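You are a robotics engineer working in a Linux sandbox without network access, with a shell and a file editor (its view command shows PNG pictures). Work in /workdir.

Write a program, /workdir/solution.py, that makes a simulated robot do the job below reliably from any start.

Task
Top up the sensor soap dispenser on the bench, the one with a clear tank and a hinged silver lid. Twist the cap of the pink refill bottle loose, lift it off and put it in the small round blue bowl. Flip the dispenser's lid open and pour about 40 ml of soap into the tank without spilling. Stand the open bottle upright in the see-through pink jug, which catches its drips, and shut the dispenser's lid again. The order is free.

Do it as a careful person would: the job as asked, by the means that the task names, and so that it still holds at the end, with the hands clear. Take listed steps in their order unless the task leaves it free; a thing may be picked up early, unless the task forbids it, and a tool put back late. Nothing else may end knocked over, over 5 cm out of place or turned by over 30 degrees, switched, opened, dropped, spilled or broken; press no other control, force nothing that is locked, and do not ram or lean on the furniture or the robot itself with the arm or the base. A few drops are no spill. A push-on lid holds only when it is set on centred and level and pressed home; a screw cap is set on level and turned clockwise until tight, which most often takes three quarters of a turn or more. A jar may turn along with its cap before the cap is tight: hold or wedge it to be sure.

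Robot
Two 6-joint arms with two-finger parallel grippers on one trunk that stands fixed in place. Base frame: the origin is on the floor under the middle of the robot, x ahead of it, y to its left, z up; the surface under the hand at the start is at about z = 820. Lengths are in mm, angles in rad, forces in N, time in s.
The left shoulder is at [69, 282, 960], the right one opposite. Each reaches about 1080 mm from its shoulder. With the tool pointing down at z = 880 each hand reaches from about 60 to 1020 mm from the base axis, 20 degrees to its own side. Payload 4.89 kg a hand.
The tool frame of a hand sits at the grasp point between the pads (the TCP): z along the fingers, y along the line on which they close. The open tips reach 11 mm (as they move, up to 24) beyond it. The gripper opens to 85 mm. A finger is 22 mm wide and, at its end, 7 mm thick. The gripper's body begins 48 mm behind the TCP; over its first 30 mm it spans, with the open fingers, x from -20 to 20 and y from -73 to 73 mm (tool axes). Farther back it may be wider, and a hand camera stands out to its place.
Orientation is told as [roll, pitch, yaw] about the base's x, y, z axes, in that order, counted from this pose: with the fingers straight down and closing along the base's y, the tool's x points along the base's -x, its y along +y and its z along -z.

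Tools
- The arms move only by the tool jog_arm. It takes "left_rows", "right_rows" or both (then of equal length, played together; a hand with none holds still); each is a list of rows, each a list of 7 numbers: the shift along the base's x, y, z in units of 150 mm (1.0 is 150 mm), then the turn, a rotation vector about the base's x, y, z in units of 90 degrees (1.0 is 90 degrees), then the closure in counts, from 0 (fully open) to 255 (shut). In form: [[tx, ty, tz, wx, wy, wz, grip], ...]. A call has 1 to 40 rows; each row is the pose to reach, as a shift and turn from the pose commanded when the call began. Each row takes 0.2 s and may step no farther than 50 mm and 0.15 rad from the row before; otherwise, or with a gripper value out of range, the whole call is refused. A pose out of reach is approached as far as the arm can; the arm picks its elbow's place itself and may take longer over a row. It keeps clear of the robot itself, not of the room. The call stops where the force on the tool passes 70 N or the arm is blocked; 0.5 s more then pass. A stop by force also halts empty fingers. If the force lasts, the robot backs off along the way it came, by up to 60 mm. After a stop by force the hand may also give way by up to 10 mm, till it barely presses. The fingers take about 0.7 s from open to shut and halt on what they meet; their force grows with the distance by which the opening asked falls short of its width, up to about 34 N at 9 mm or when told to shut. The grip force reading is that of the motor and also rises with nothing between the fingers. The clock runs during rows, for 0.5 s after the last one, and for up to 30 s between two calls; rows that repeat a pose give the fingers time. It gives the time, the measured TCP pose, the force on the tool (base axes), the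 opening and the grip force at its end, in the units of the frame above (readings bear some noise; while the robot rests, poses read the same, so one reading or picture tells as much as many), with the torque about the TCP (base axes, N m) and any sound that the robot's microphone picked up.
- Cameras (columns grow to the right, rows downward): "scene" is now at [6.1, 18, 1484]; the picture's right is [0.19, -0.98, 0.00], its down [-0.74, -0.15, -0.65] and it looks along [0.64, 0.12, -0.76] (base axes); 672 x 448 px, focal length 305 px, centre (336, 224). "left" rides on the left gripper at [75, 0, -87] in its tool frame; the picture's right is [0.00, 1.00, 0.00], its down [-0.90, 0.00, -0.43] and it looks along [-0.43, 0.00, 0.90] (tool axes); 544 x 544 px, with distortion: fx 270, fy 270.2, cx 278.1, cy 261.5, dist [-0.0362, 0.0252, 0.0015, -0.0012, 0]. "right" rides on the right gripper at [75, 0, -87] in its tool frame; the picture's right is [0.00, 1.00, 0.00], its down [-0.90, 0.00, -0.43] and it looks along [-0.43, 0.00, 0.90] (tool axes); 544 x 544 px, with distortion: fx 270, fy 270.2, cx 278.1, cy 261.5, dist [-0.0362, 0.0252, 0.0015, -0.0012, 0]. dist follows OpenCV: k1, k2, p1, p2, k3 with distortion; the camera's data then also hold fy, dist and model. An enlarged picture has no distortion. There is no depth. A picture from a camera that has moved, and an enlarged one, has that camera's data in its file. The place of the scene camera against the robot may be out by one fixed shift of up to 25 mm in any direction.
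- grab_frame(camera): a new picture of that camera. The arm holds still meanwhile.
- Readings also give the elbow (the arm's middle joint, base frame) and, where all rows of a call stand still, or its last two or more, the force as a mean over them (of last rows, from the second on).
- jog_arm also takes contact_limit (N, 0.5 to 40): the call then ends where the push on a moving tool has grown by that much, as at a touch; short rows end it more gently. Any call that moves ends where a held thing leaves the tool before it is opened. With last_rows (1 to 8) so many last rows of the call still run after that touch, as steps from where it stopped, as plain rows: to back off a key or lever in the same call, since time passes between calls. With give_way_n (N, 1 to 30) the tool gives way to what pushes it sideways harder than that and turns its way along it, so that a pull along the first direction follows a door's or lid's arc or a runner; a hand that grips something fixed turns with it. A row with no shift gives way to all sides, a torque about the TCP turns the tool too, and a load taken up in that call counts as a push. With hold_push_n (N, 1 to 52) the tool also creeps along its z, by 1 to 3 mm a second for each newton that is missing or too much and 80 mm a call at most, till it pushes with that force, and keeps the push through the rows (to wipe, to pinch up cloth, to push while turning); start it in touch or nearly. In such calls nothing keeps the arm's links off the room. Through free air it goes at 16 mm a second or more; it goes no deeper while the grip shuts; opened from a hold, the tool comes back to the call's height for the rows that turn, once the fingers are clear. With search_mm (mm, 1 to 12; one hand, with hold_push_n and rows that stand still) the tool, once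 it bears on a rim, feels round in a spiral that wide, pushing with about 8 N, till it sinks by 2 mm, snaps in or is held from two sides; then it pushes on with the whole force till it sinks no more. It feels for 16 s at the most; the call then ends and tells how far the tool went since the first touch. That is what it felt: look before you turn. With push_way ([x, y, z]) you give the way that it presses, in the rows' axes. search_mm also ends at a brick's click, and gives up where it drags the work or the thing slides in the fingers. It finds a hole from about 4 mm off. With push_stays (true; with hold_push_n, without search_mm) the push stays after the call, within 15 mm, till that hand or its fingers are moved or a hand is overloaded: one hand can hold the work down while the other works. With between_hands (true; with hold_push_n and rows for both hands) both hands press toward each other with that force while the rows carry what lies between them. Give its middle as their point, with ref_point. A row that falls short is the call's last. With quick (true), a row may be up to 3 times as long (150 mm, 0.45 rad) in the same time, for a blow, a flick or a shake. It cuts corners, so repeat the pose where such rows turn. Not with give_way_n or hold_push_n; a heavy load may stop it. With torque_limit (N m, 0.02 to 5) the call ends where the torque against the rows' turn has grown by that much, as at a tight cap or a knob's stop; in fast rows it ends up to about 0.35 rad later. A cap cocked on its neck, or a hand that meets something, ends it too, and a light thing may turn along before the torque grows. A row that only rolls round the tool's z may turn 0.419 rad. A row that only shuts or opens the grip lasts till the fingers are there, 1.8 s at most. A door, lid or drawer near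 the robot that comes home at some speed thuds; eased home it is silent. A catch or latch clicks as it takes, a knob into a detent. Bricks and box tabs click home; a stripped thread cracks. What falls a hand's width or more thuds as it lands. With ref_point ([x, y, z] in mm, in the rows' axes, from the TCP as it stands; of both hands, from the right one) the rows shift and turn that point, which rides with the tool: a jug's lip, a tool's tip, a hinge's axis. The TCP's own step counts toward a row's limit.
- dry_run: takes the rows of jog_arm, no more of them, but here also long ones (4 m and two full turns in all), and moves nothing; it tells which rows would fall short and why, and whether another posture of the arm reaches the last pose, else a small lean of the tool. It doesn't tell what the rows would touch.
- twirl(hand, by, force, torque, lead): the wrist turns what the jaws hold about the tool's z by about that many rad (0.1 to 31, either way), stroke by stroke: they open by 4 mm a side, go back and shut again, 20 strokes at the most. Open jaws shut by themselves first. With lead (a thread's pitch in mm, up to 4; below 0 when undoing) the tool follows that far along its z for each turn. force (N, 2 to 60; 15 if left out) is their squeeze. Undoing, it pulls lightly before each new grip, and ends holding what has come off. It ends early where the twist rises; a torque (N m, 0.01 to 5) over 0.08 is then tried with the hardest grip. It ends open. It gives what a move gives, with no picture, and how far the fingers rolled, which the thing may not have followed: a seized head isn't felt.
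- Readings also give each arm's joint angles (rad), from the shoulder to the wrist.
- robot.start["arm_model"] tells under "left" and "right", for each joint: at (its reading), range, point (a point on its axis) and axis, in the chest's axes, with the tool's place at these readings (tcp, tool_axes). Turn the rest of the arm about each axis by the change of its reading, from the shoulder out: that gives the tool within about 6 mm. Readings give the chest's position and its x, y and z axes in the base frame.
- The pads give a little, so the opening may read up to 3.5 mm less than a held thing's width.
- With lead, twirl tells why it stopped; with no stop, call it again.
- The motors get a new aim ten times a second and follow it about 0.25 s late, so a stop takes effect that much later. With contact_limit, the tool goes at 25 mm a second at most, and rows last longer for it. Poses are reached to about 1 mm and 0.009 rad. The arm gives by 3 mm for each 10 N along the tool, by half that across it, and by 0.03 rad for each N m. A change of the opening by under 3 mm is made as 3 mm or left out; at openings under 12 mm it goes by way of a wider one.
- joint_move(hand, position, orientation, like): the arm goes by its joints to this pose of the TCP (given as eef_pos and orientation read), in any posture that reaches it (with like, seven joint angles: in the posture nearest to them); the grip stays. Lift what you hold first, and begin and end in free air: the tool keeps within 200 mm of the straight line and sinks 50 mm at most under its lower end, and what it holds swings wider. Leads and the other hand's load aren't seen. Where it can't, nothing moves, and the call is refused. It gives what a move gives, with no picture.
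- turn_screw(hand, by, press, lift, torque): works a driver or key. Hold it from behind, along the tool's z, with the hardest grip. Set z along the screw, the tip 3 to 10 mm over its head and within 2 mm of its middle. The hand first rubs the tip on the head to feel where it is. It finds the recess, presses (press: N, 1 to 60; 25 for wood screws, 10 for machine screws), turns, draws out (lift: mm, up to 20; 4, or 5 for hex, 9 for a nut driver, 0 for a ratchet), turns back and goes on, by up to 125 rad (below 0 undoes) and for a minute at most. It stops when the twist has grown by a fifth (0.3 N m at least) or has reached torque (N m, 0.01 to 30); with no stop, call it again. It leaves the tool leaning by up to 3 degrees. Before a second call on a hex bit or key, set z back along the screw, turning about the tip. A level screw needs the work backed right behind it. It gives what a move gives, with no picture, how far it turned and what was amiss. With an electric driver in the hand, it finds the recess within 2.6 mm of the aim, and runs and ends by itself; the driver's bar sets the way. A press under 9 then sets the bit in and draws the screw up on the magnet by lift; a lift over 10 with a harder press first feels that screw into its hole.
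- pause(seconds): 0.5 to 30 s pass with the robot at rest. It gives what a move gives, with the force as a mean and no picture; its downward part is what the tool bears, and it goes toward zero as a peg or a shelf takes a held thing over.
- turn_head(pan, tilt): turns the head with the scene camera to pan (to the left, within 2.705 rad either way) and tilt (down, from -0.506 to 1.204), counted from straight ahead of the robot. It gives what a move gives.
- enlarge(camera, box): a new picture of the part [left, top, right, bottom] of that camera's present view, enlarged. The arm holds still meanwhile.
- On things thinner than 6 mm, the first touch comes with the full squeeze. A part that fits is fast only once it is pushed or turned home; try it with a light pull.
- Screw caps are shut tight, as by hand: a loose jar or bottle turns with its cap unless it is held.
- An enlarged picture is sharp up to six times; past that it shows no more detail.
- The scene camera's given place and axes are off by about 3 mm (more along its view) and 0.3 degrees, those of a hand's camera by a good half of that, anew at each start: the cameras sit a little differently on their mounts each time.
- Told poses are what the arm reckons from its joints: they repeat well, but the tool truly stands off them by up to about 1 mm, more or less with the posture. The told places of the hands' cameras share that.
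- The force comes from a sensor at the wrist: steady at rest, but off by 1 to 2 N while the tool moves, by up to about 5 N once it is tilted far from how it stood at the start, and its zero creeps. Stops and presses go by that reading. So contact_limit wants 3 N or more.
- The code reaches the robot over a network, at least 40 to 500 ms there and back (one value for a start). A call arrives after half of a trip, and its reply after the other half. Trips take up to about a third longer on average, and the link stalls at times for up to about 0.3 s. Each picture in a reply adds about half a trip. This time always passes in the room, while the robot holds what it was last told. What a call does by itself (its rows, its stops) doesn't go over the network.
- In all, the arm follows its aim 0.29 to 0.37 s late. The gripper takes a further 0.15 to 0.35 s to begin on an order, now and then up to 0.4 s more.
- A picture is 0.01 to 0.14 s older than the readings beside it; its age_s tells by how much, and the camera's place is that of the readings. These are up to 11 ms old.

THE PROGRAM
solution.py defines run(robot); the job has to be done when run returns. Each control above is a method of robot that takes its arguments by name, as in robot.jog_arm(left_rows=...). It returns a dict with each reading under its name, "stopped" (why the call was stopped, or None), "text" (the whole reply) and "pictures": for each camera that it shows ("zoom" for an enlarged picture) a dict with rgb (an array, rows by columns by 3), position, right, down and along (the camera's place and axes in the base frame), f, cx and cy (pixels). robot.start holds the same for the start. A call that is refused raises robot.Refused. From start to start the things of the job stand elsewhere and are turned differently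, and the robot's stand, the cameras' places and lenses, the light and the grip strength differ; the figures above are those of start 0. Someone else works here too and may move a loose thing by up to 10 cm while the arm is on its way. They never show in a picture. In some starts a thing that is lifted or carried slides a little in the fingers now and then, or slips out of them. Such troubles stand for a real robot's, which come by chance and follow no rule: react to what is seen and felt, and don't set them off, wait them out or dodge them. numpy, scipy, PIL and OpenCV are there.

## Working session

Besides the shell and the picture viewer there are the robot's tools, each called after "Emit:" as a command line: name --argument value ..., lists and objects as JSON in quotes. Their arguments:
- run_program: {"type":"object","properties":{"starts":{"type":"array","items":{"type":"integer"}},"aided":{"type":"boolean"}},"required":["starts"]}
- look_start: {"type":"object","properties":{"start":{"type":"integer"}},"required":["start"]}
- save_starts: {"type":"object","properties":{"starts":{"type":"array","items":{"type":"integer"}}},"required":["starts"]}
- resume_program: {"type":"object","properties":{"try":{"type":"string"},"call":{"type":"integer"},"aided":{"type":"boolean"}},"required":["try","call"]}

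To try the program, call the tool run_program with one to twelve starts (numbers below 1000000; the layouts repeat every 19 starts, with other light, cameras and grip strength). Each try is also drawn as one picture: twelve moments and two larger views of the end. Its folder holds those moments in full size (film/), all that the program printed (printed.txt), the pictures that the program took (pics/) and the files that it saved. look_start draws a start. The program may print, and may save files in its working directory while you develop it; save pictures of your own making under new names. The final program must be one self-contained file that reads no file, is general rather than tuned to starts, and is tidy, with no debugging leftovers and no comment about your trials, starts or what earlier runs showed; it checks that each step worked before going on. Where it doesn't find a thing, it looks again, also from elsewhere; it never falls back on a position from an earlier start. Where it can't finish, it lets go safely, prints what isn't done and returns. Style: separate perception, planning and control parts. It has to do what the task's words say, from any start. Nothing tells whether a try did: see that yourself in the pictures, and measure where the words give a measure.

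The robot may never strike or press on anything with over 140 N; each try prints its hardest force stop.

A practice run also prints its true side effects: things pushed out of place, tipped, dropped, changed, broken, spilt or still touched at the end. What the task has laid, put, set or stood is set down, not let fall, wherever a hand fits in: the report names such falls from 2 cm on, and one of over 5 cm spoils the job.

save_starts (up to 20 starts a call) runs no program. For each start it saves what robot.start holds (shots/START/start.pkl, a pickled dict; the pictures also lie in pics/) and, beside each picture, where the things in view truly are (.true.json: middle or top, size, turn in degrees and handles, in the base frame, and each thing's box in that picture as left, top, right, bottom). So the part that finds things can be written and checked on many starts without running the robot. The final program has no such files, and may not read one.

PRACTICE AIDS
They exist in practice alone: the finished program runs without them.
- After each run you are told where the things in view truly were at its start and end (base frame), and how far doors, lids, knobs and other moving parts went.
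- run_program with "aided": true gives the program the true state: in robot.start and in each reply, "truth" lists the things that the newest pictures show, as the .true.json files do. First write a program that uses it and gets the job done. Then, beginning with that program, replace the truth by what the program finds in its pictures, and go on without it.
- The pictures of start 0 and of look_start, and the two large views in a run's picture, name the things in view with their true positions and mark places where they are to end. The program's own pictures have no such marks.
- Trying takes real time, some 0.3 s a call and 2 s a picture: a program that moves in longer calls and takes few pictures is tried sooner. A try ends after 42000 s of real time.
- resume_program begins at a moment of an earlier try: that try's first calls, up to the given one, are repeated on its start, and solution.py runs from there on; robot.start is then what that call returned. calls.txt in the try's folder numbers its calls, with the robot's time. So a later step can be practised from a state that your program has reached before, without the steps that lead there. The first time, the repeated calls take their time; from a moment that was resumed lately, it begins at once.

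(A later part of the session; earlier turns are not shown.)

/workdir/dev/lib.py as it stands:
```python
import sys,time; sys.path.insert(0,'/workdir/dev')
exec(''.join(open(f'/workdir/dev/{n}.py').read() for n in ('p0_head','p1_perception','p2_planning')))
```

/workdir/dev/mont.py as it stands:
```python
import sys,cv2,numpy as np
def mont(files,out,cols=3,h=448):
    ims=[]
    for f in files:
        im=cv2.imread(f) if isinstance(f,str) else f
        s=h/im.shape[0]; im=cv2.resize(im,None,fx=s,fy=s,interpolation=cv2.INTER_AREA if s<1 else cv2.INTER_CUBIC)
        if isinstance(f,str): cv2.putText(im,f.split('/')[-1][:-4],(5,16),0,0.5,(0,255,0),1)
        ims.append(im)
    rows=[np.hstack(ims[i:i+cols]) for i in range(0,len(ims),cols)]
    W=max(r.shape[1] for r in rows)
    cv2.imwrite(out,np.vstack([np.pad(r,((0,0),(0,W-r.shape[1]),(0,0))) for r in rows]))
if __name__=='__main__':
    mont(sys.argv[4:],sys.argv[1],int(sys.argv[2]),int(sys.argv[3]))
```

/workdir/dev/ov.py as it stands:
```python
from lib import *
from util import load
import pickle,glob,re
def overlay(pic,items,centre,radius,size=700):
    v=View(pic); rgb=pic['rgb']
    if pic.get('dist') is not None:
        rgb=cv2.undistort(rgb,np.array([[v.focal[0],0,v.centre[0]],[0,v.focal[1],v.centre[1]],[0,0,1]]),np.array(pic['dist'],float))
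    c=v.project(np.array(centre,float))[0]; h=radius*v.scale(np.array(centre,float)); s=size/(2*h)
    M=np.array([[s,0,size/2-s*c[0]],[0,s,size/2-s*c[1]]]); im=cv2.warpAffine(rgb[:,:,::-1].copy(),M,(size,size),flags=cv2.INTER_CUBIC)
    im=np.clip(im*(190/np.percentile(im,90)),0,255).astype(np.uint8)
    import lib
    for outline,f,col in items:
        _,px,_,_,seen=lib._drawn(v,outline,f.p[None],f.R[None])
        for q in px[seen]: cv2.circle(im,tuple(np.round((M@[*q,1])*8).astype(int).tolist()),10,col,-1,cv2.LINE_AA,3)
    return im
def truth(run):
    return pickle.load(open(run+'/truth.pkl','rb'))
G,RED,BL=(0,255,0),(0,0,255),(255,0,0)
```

View /workdir/v/ml.png

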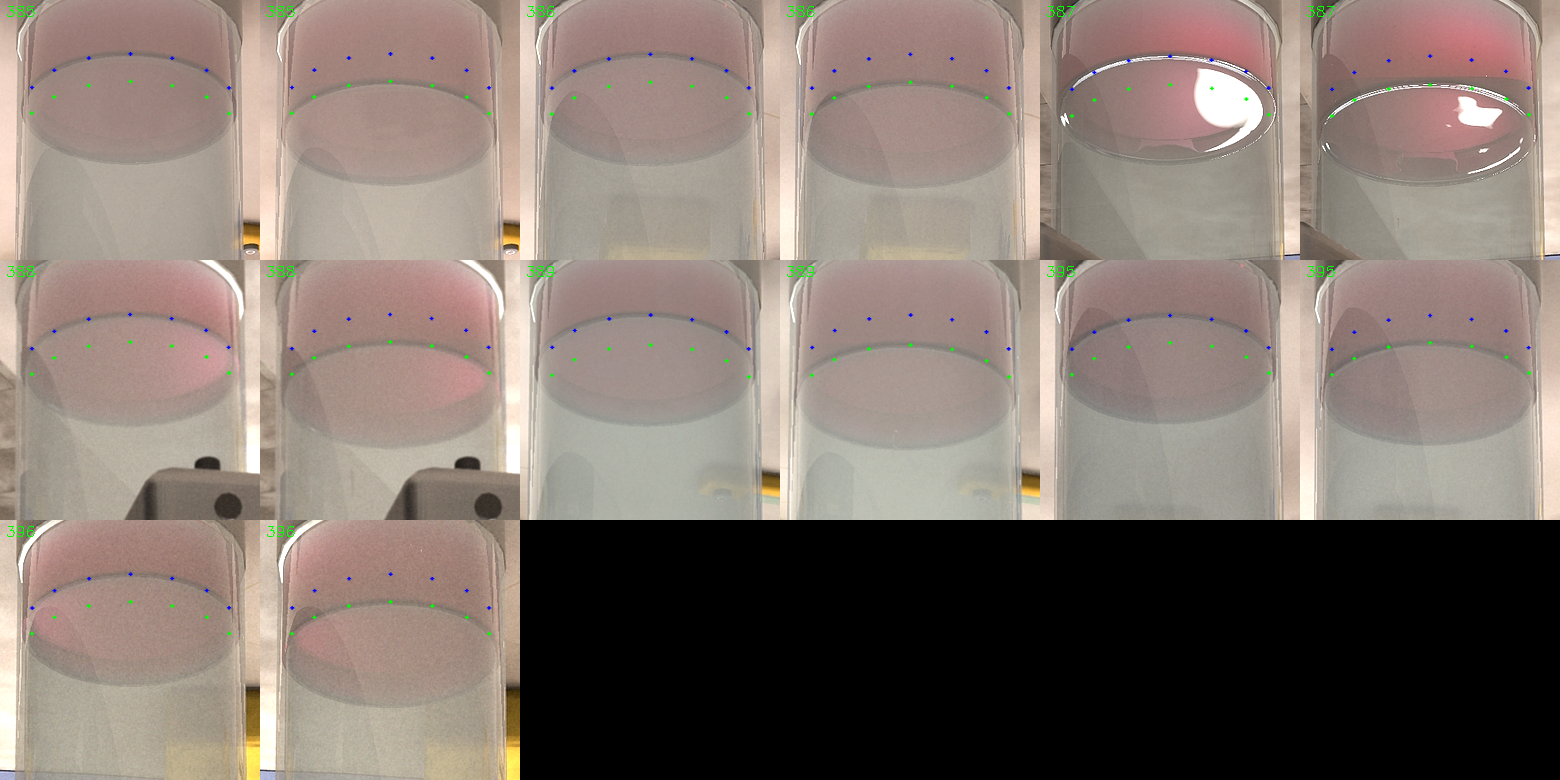

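View /workdir/v/end030.png

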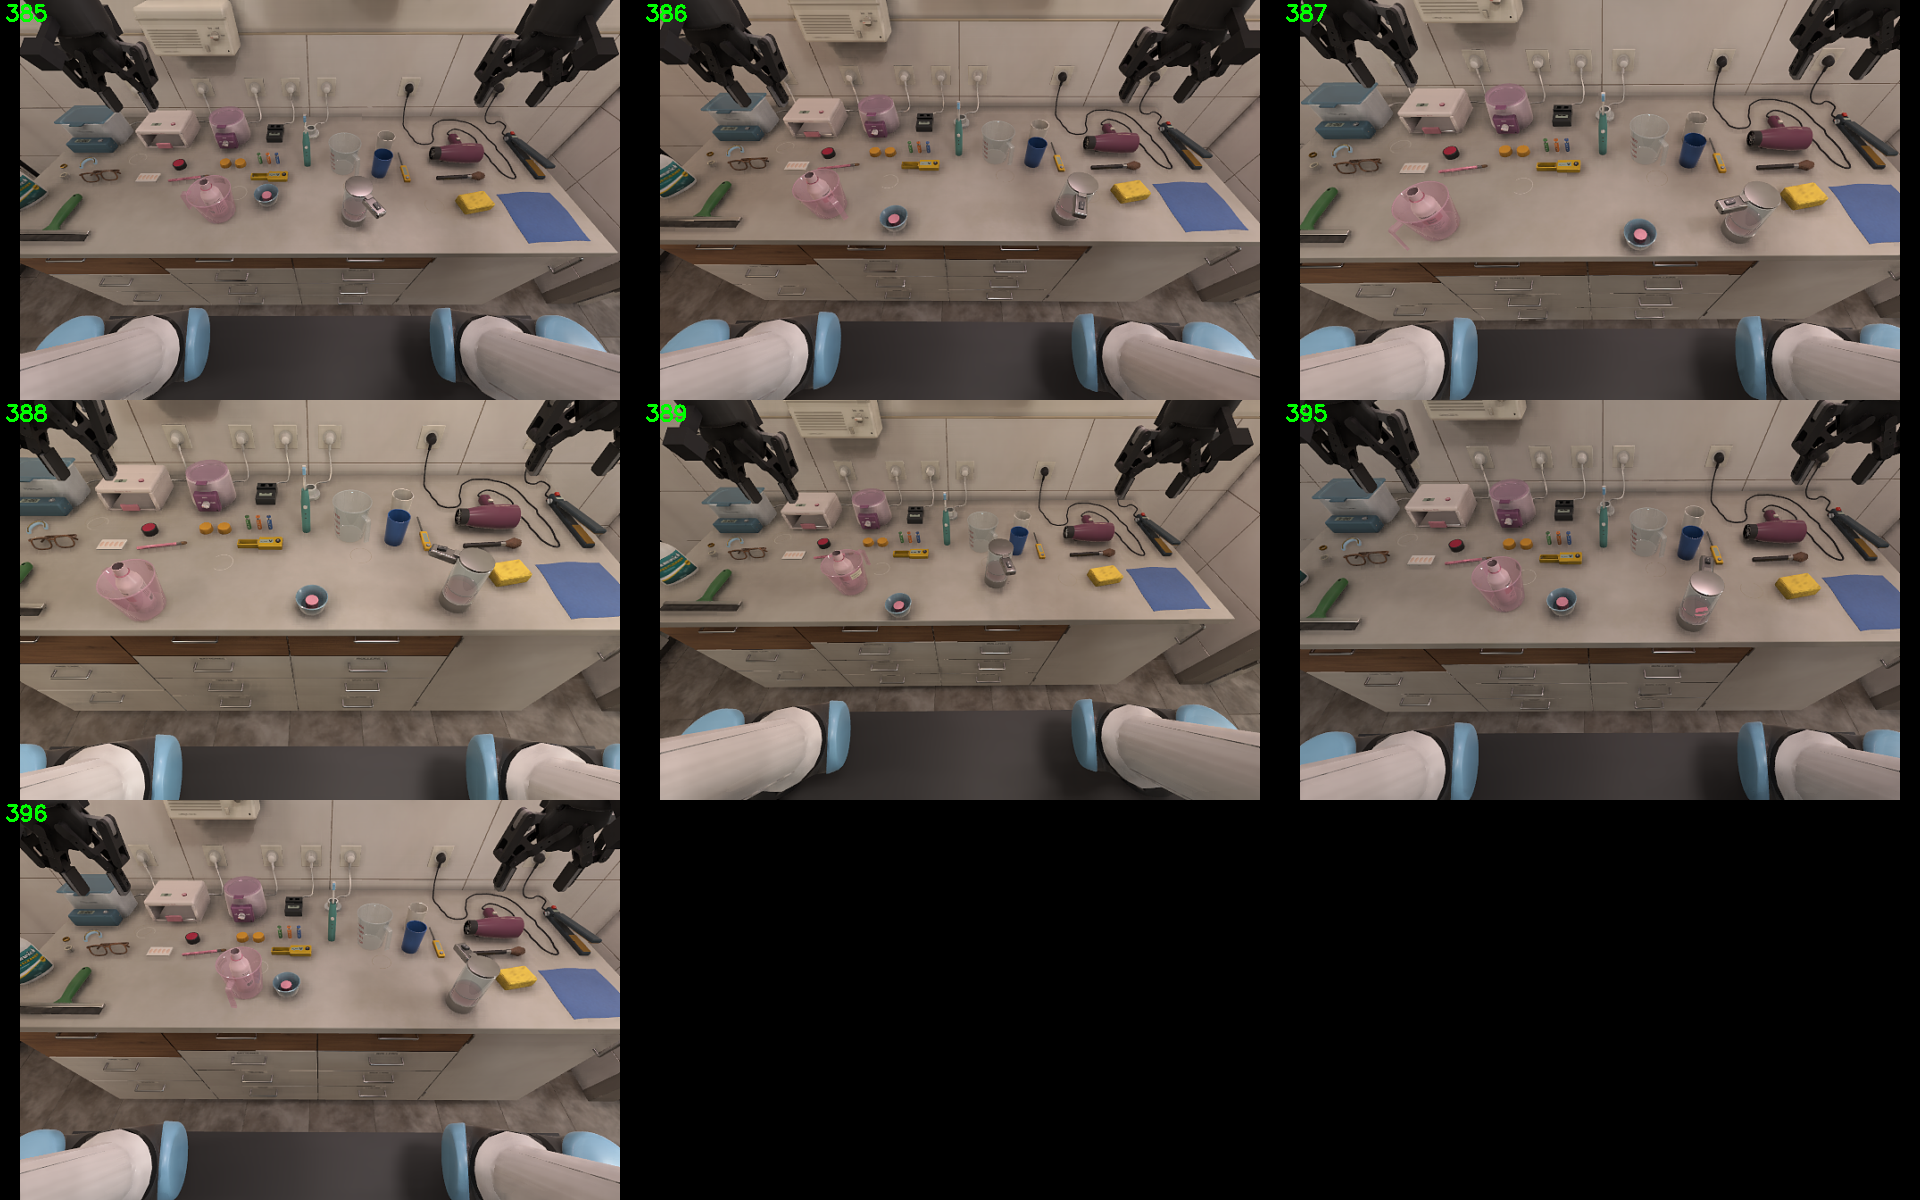

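```bash
cd /workdir; ls runs/030_start385; ls runs/030_start385/pics | tail -12
```

```text
calls.txt
film
film.png
pics
printed.txt
solution.py
192_right.json
192_right.png
196_left.json
196_left.png
206_left.json
206_left.png
214_left.json
214_left.png
217_right.json
217_right.png
224_right.json
224_right.png
```

```bash
cd /workdir/dev; python3 - <<'E'
import glob,cv2,numpy as np
ims=[]
for r in sorted(glob.glob('../runs/030_start*')):
    for f in sorted(glob.glob(r+'/pics/*right.png'))[-2:]:
        im=cv2.imread(f); cv2.putText(im,r[-3:]+' '+f[-13:-10],(5,20),0,0.6,(0,255,0),2); ims.append(im)
while len(ims)%4: ims.append(np.zeros_like(ims[0]))
a=np.vstack([np.hstack(ims[i:i+4]) for i in range(0,len(ims),4)])
cv2.imwrite('../v/d1.png',a[:1088]); cv2.imwrite('../v/d2.png',a[1088:])
E
grep -n "open(\|pickle\|truth\|imwrite\|\.save(" ../solution.py | head
```

```text
(no output)
```

View /workdir/v/d1.png

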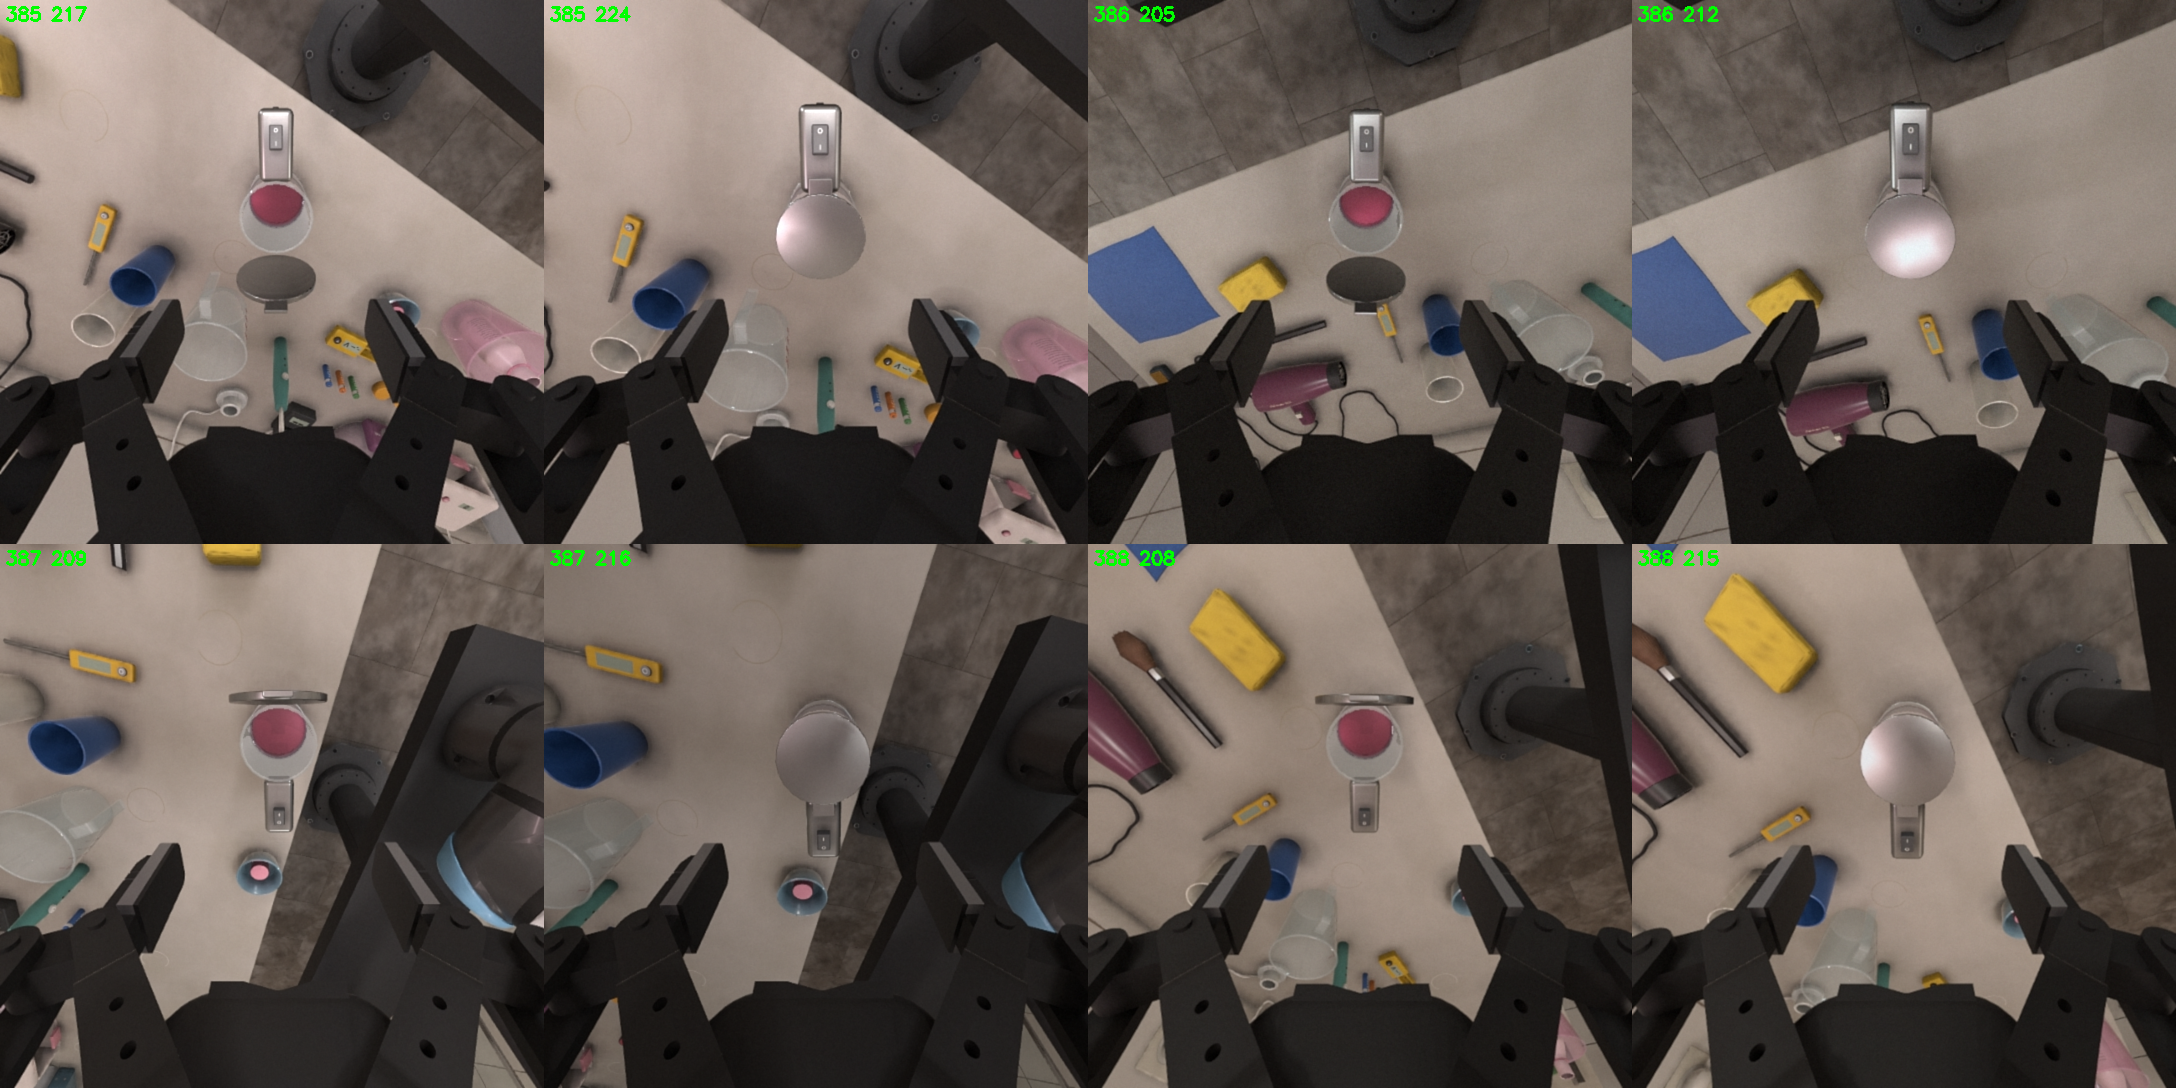

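View /workdir/v/d2.png

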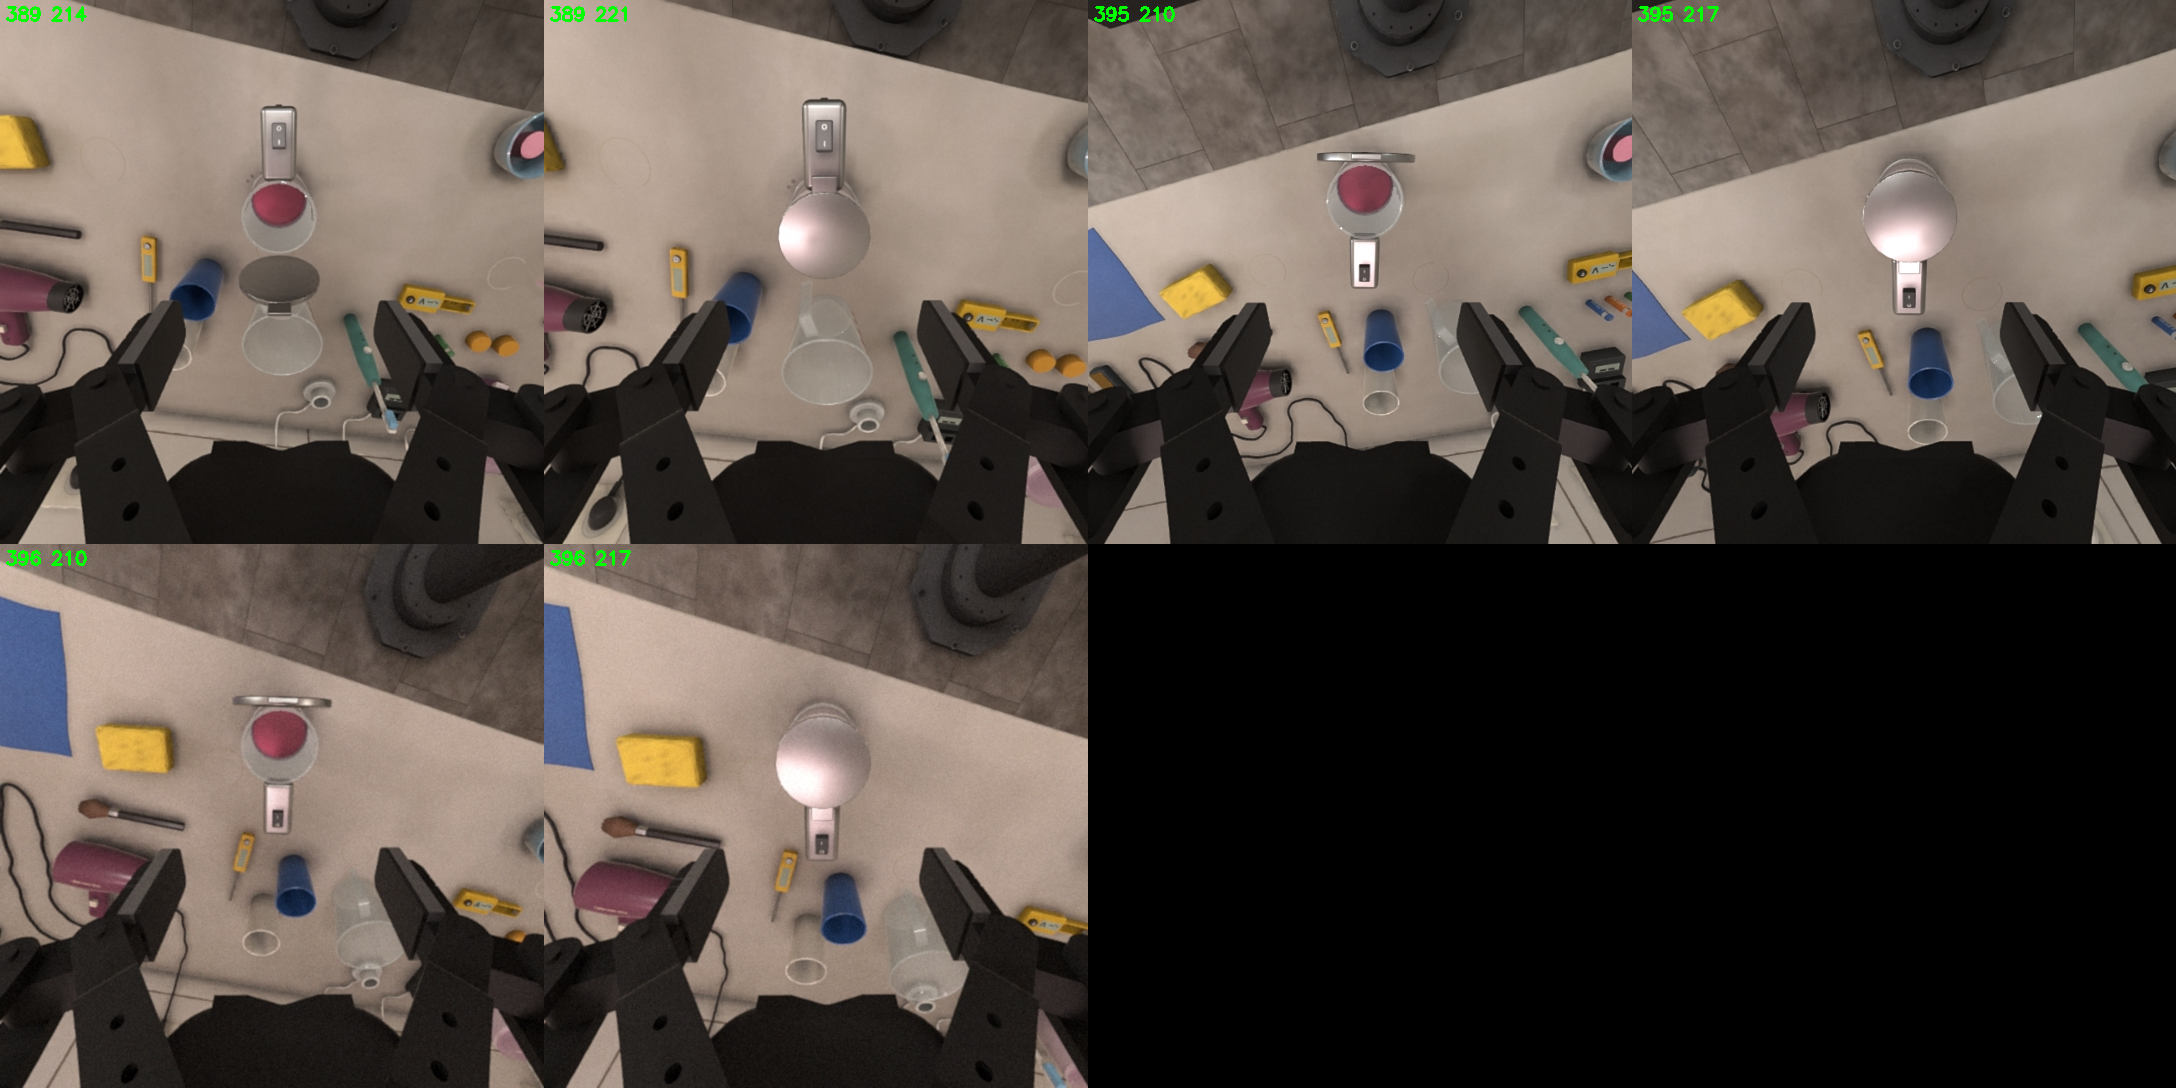

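```bash
cd /workdir; cmp solution.py dev/final_v3.py && cmp solution.py runs/030_start389/solution.py && echo same; cd dev; python3 - <<'E'
from ov import *
from mont import mont
r='../runs/030_start389'
fs=sorted(glob.glob(r+'/pics/*right.png'))
print([f[-13:-10] for f in fs])
ims=[]
for f in fs[:3]+fs[-2:]:
    im=cv2.imread(f)[110:290,190:370]; im=cv2.resize(im,(540,540),interpolation=cv2.INTER_CUBIC); cv2.putText(im,f[-13:-10],(5,20),0,0.7,(0,255,0),2); ims.append(im)
ims.append(np.zeros_like(ims[0]))
cv2.imwrite('../v/d3.png',np.vstack([np.hstack(ims[:3]),np.hstack(ims[3:])]))
E
```

```text
same
['000', '007', '010', '029', '044', '050', '053', '083', '089', '093', '096', '099', '102', '106', '109', '112', '116', '119', '122', '125', '129', '132', '135', '138', '142', '145', '148', '151', '155', '158', '161', '164', '167', '171', '174', '177', '180', '189', '214', '221']
```

View /workdir/v/d3.png

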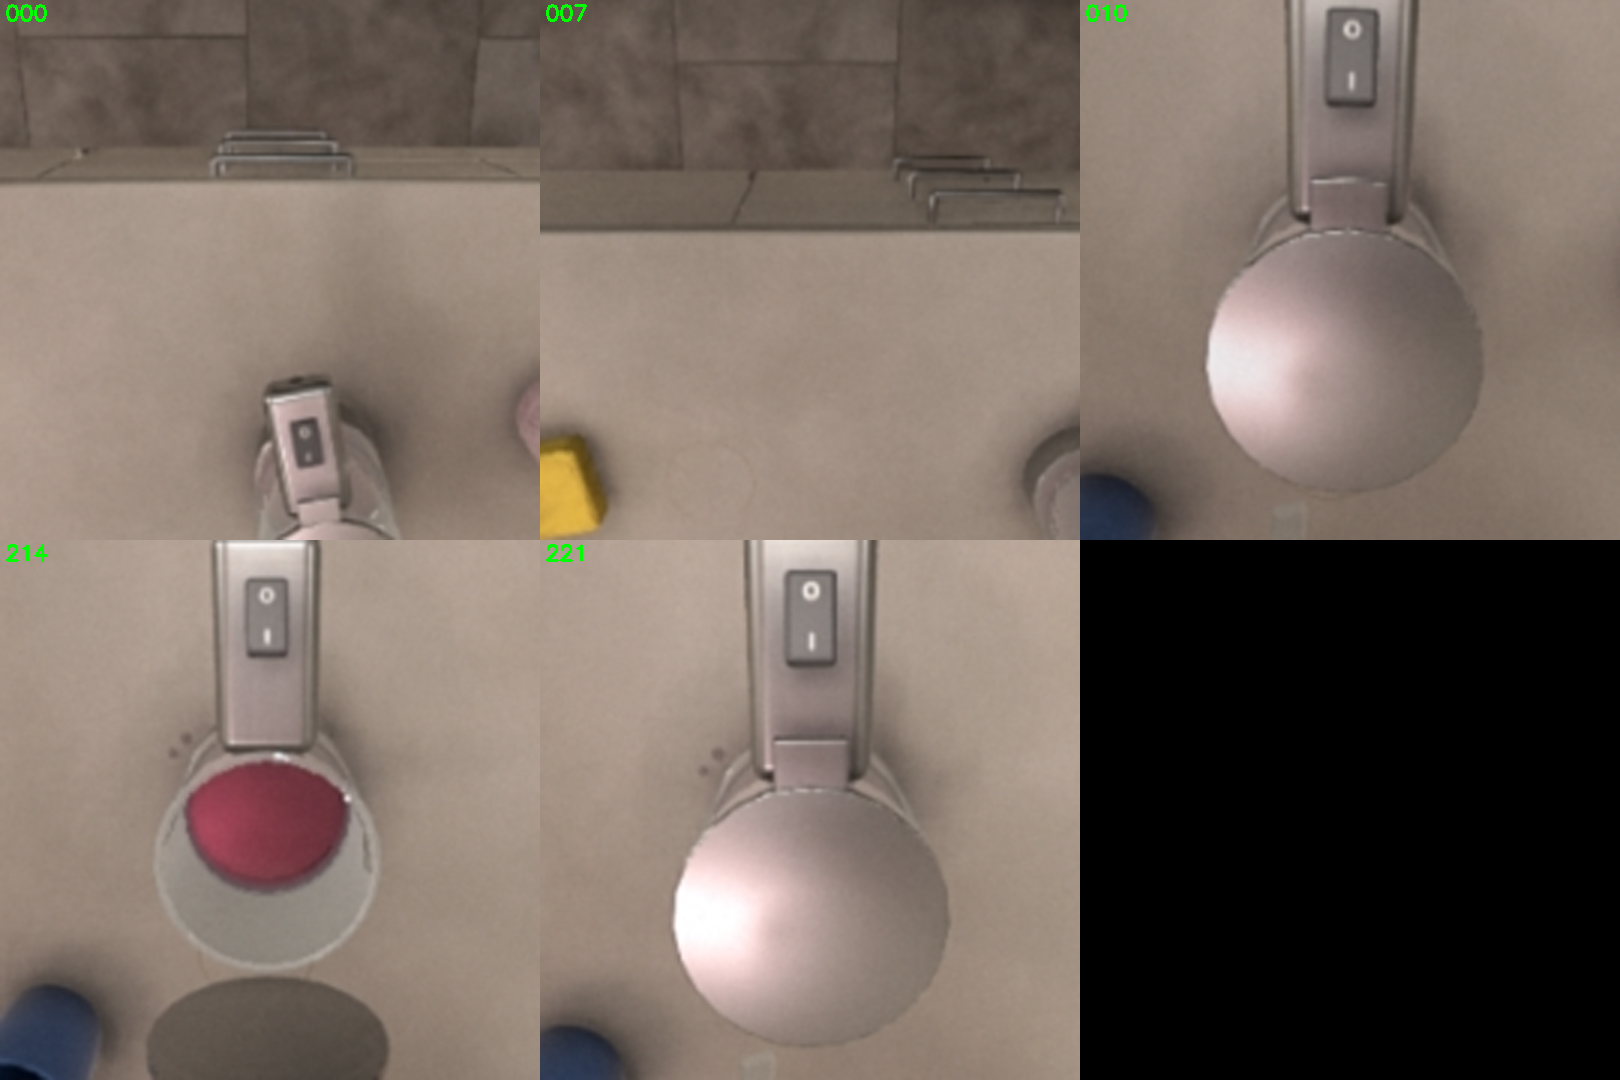

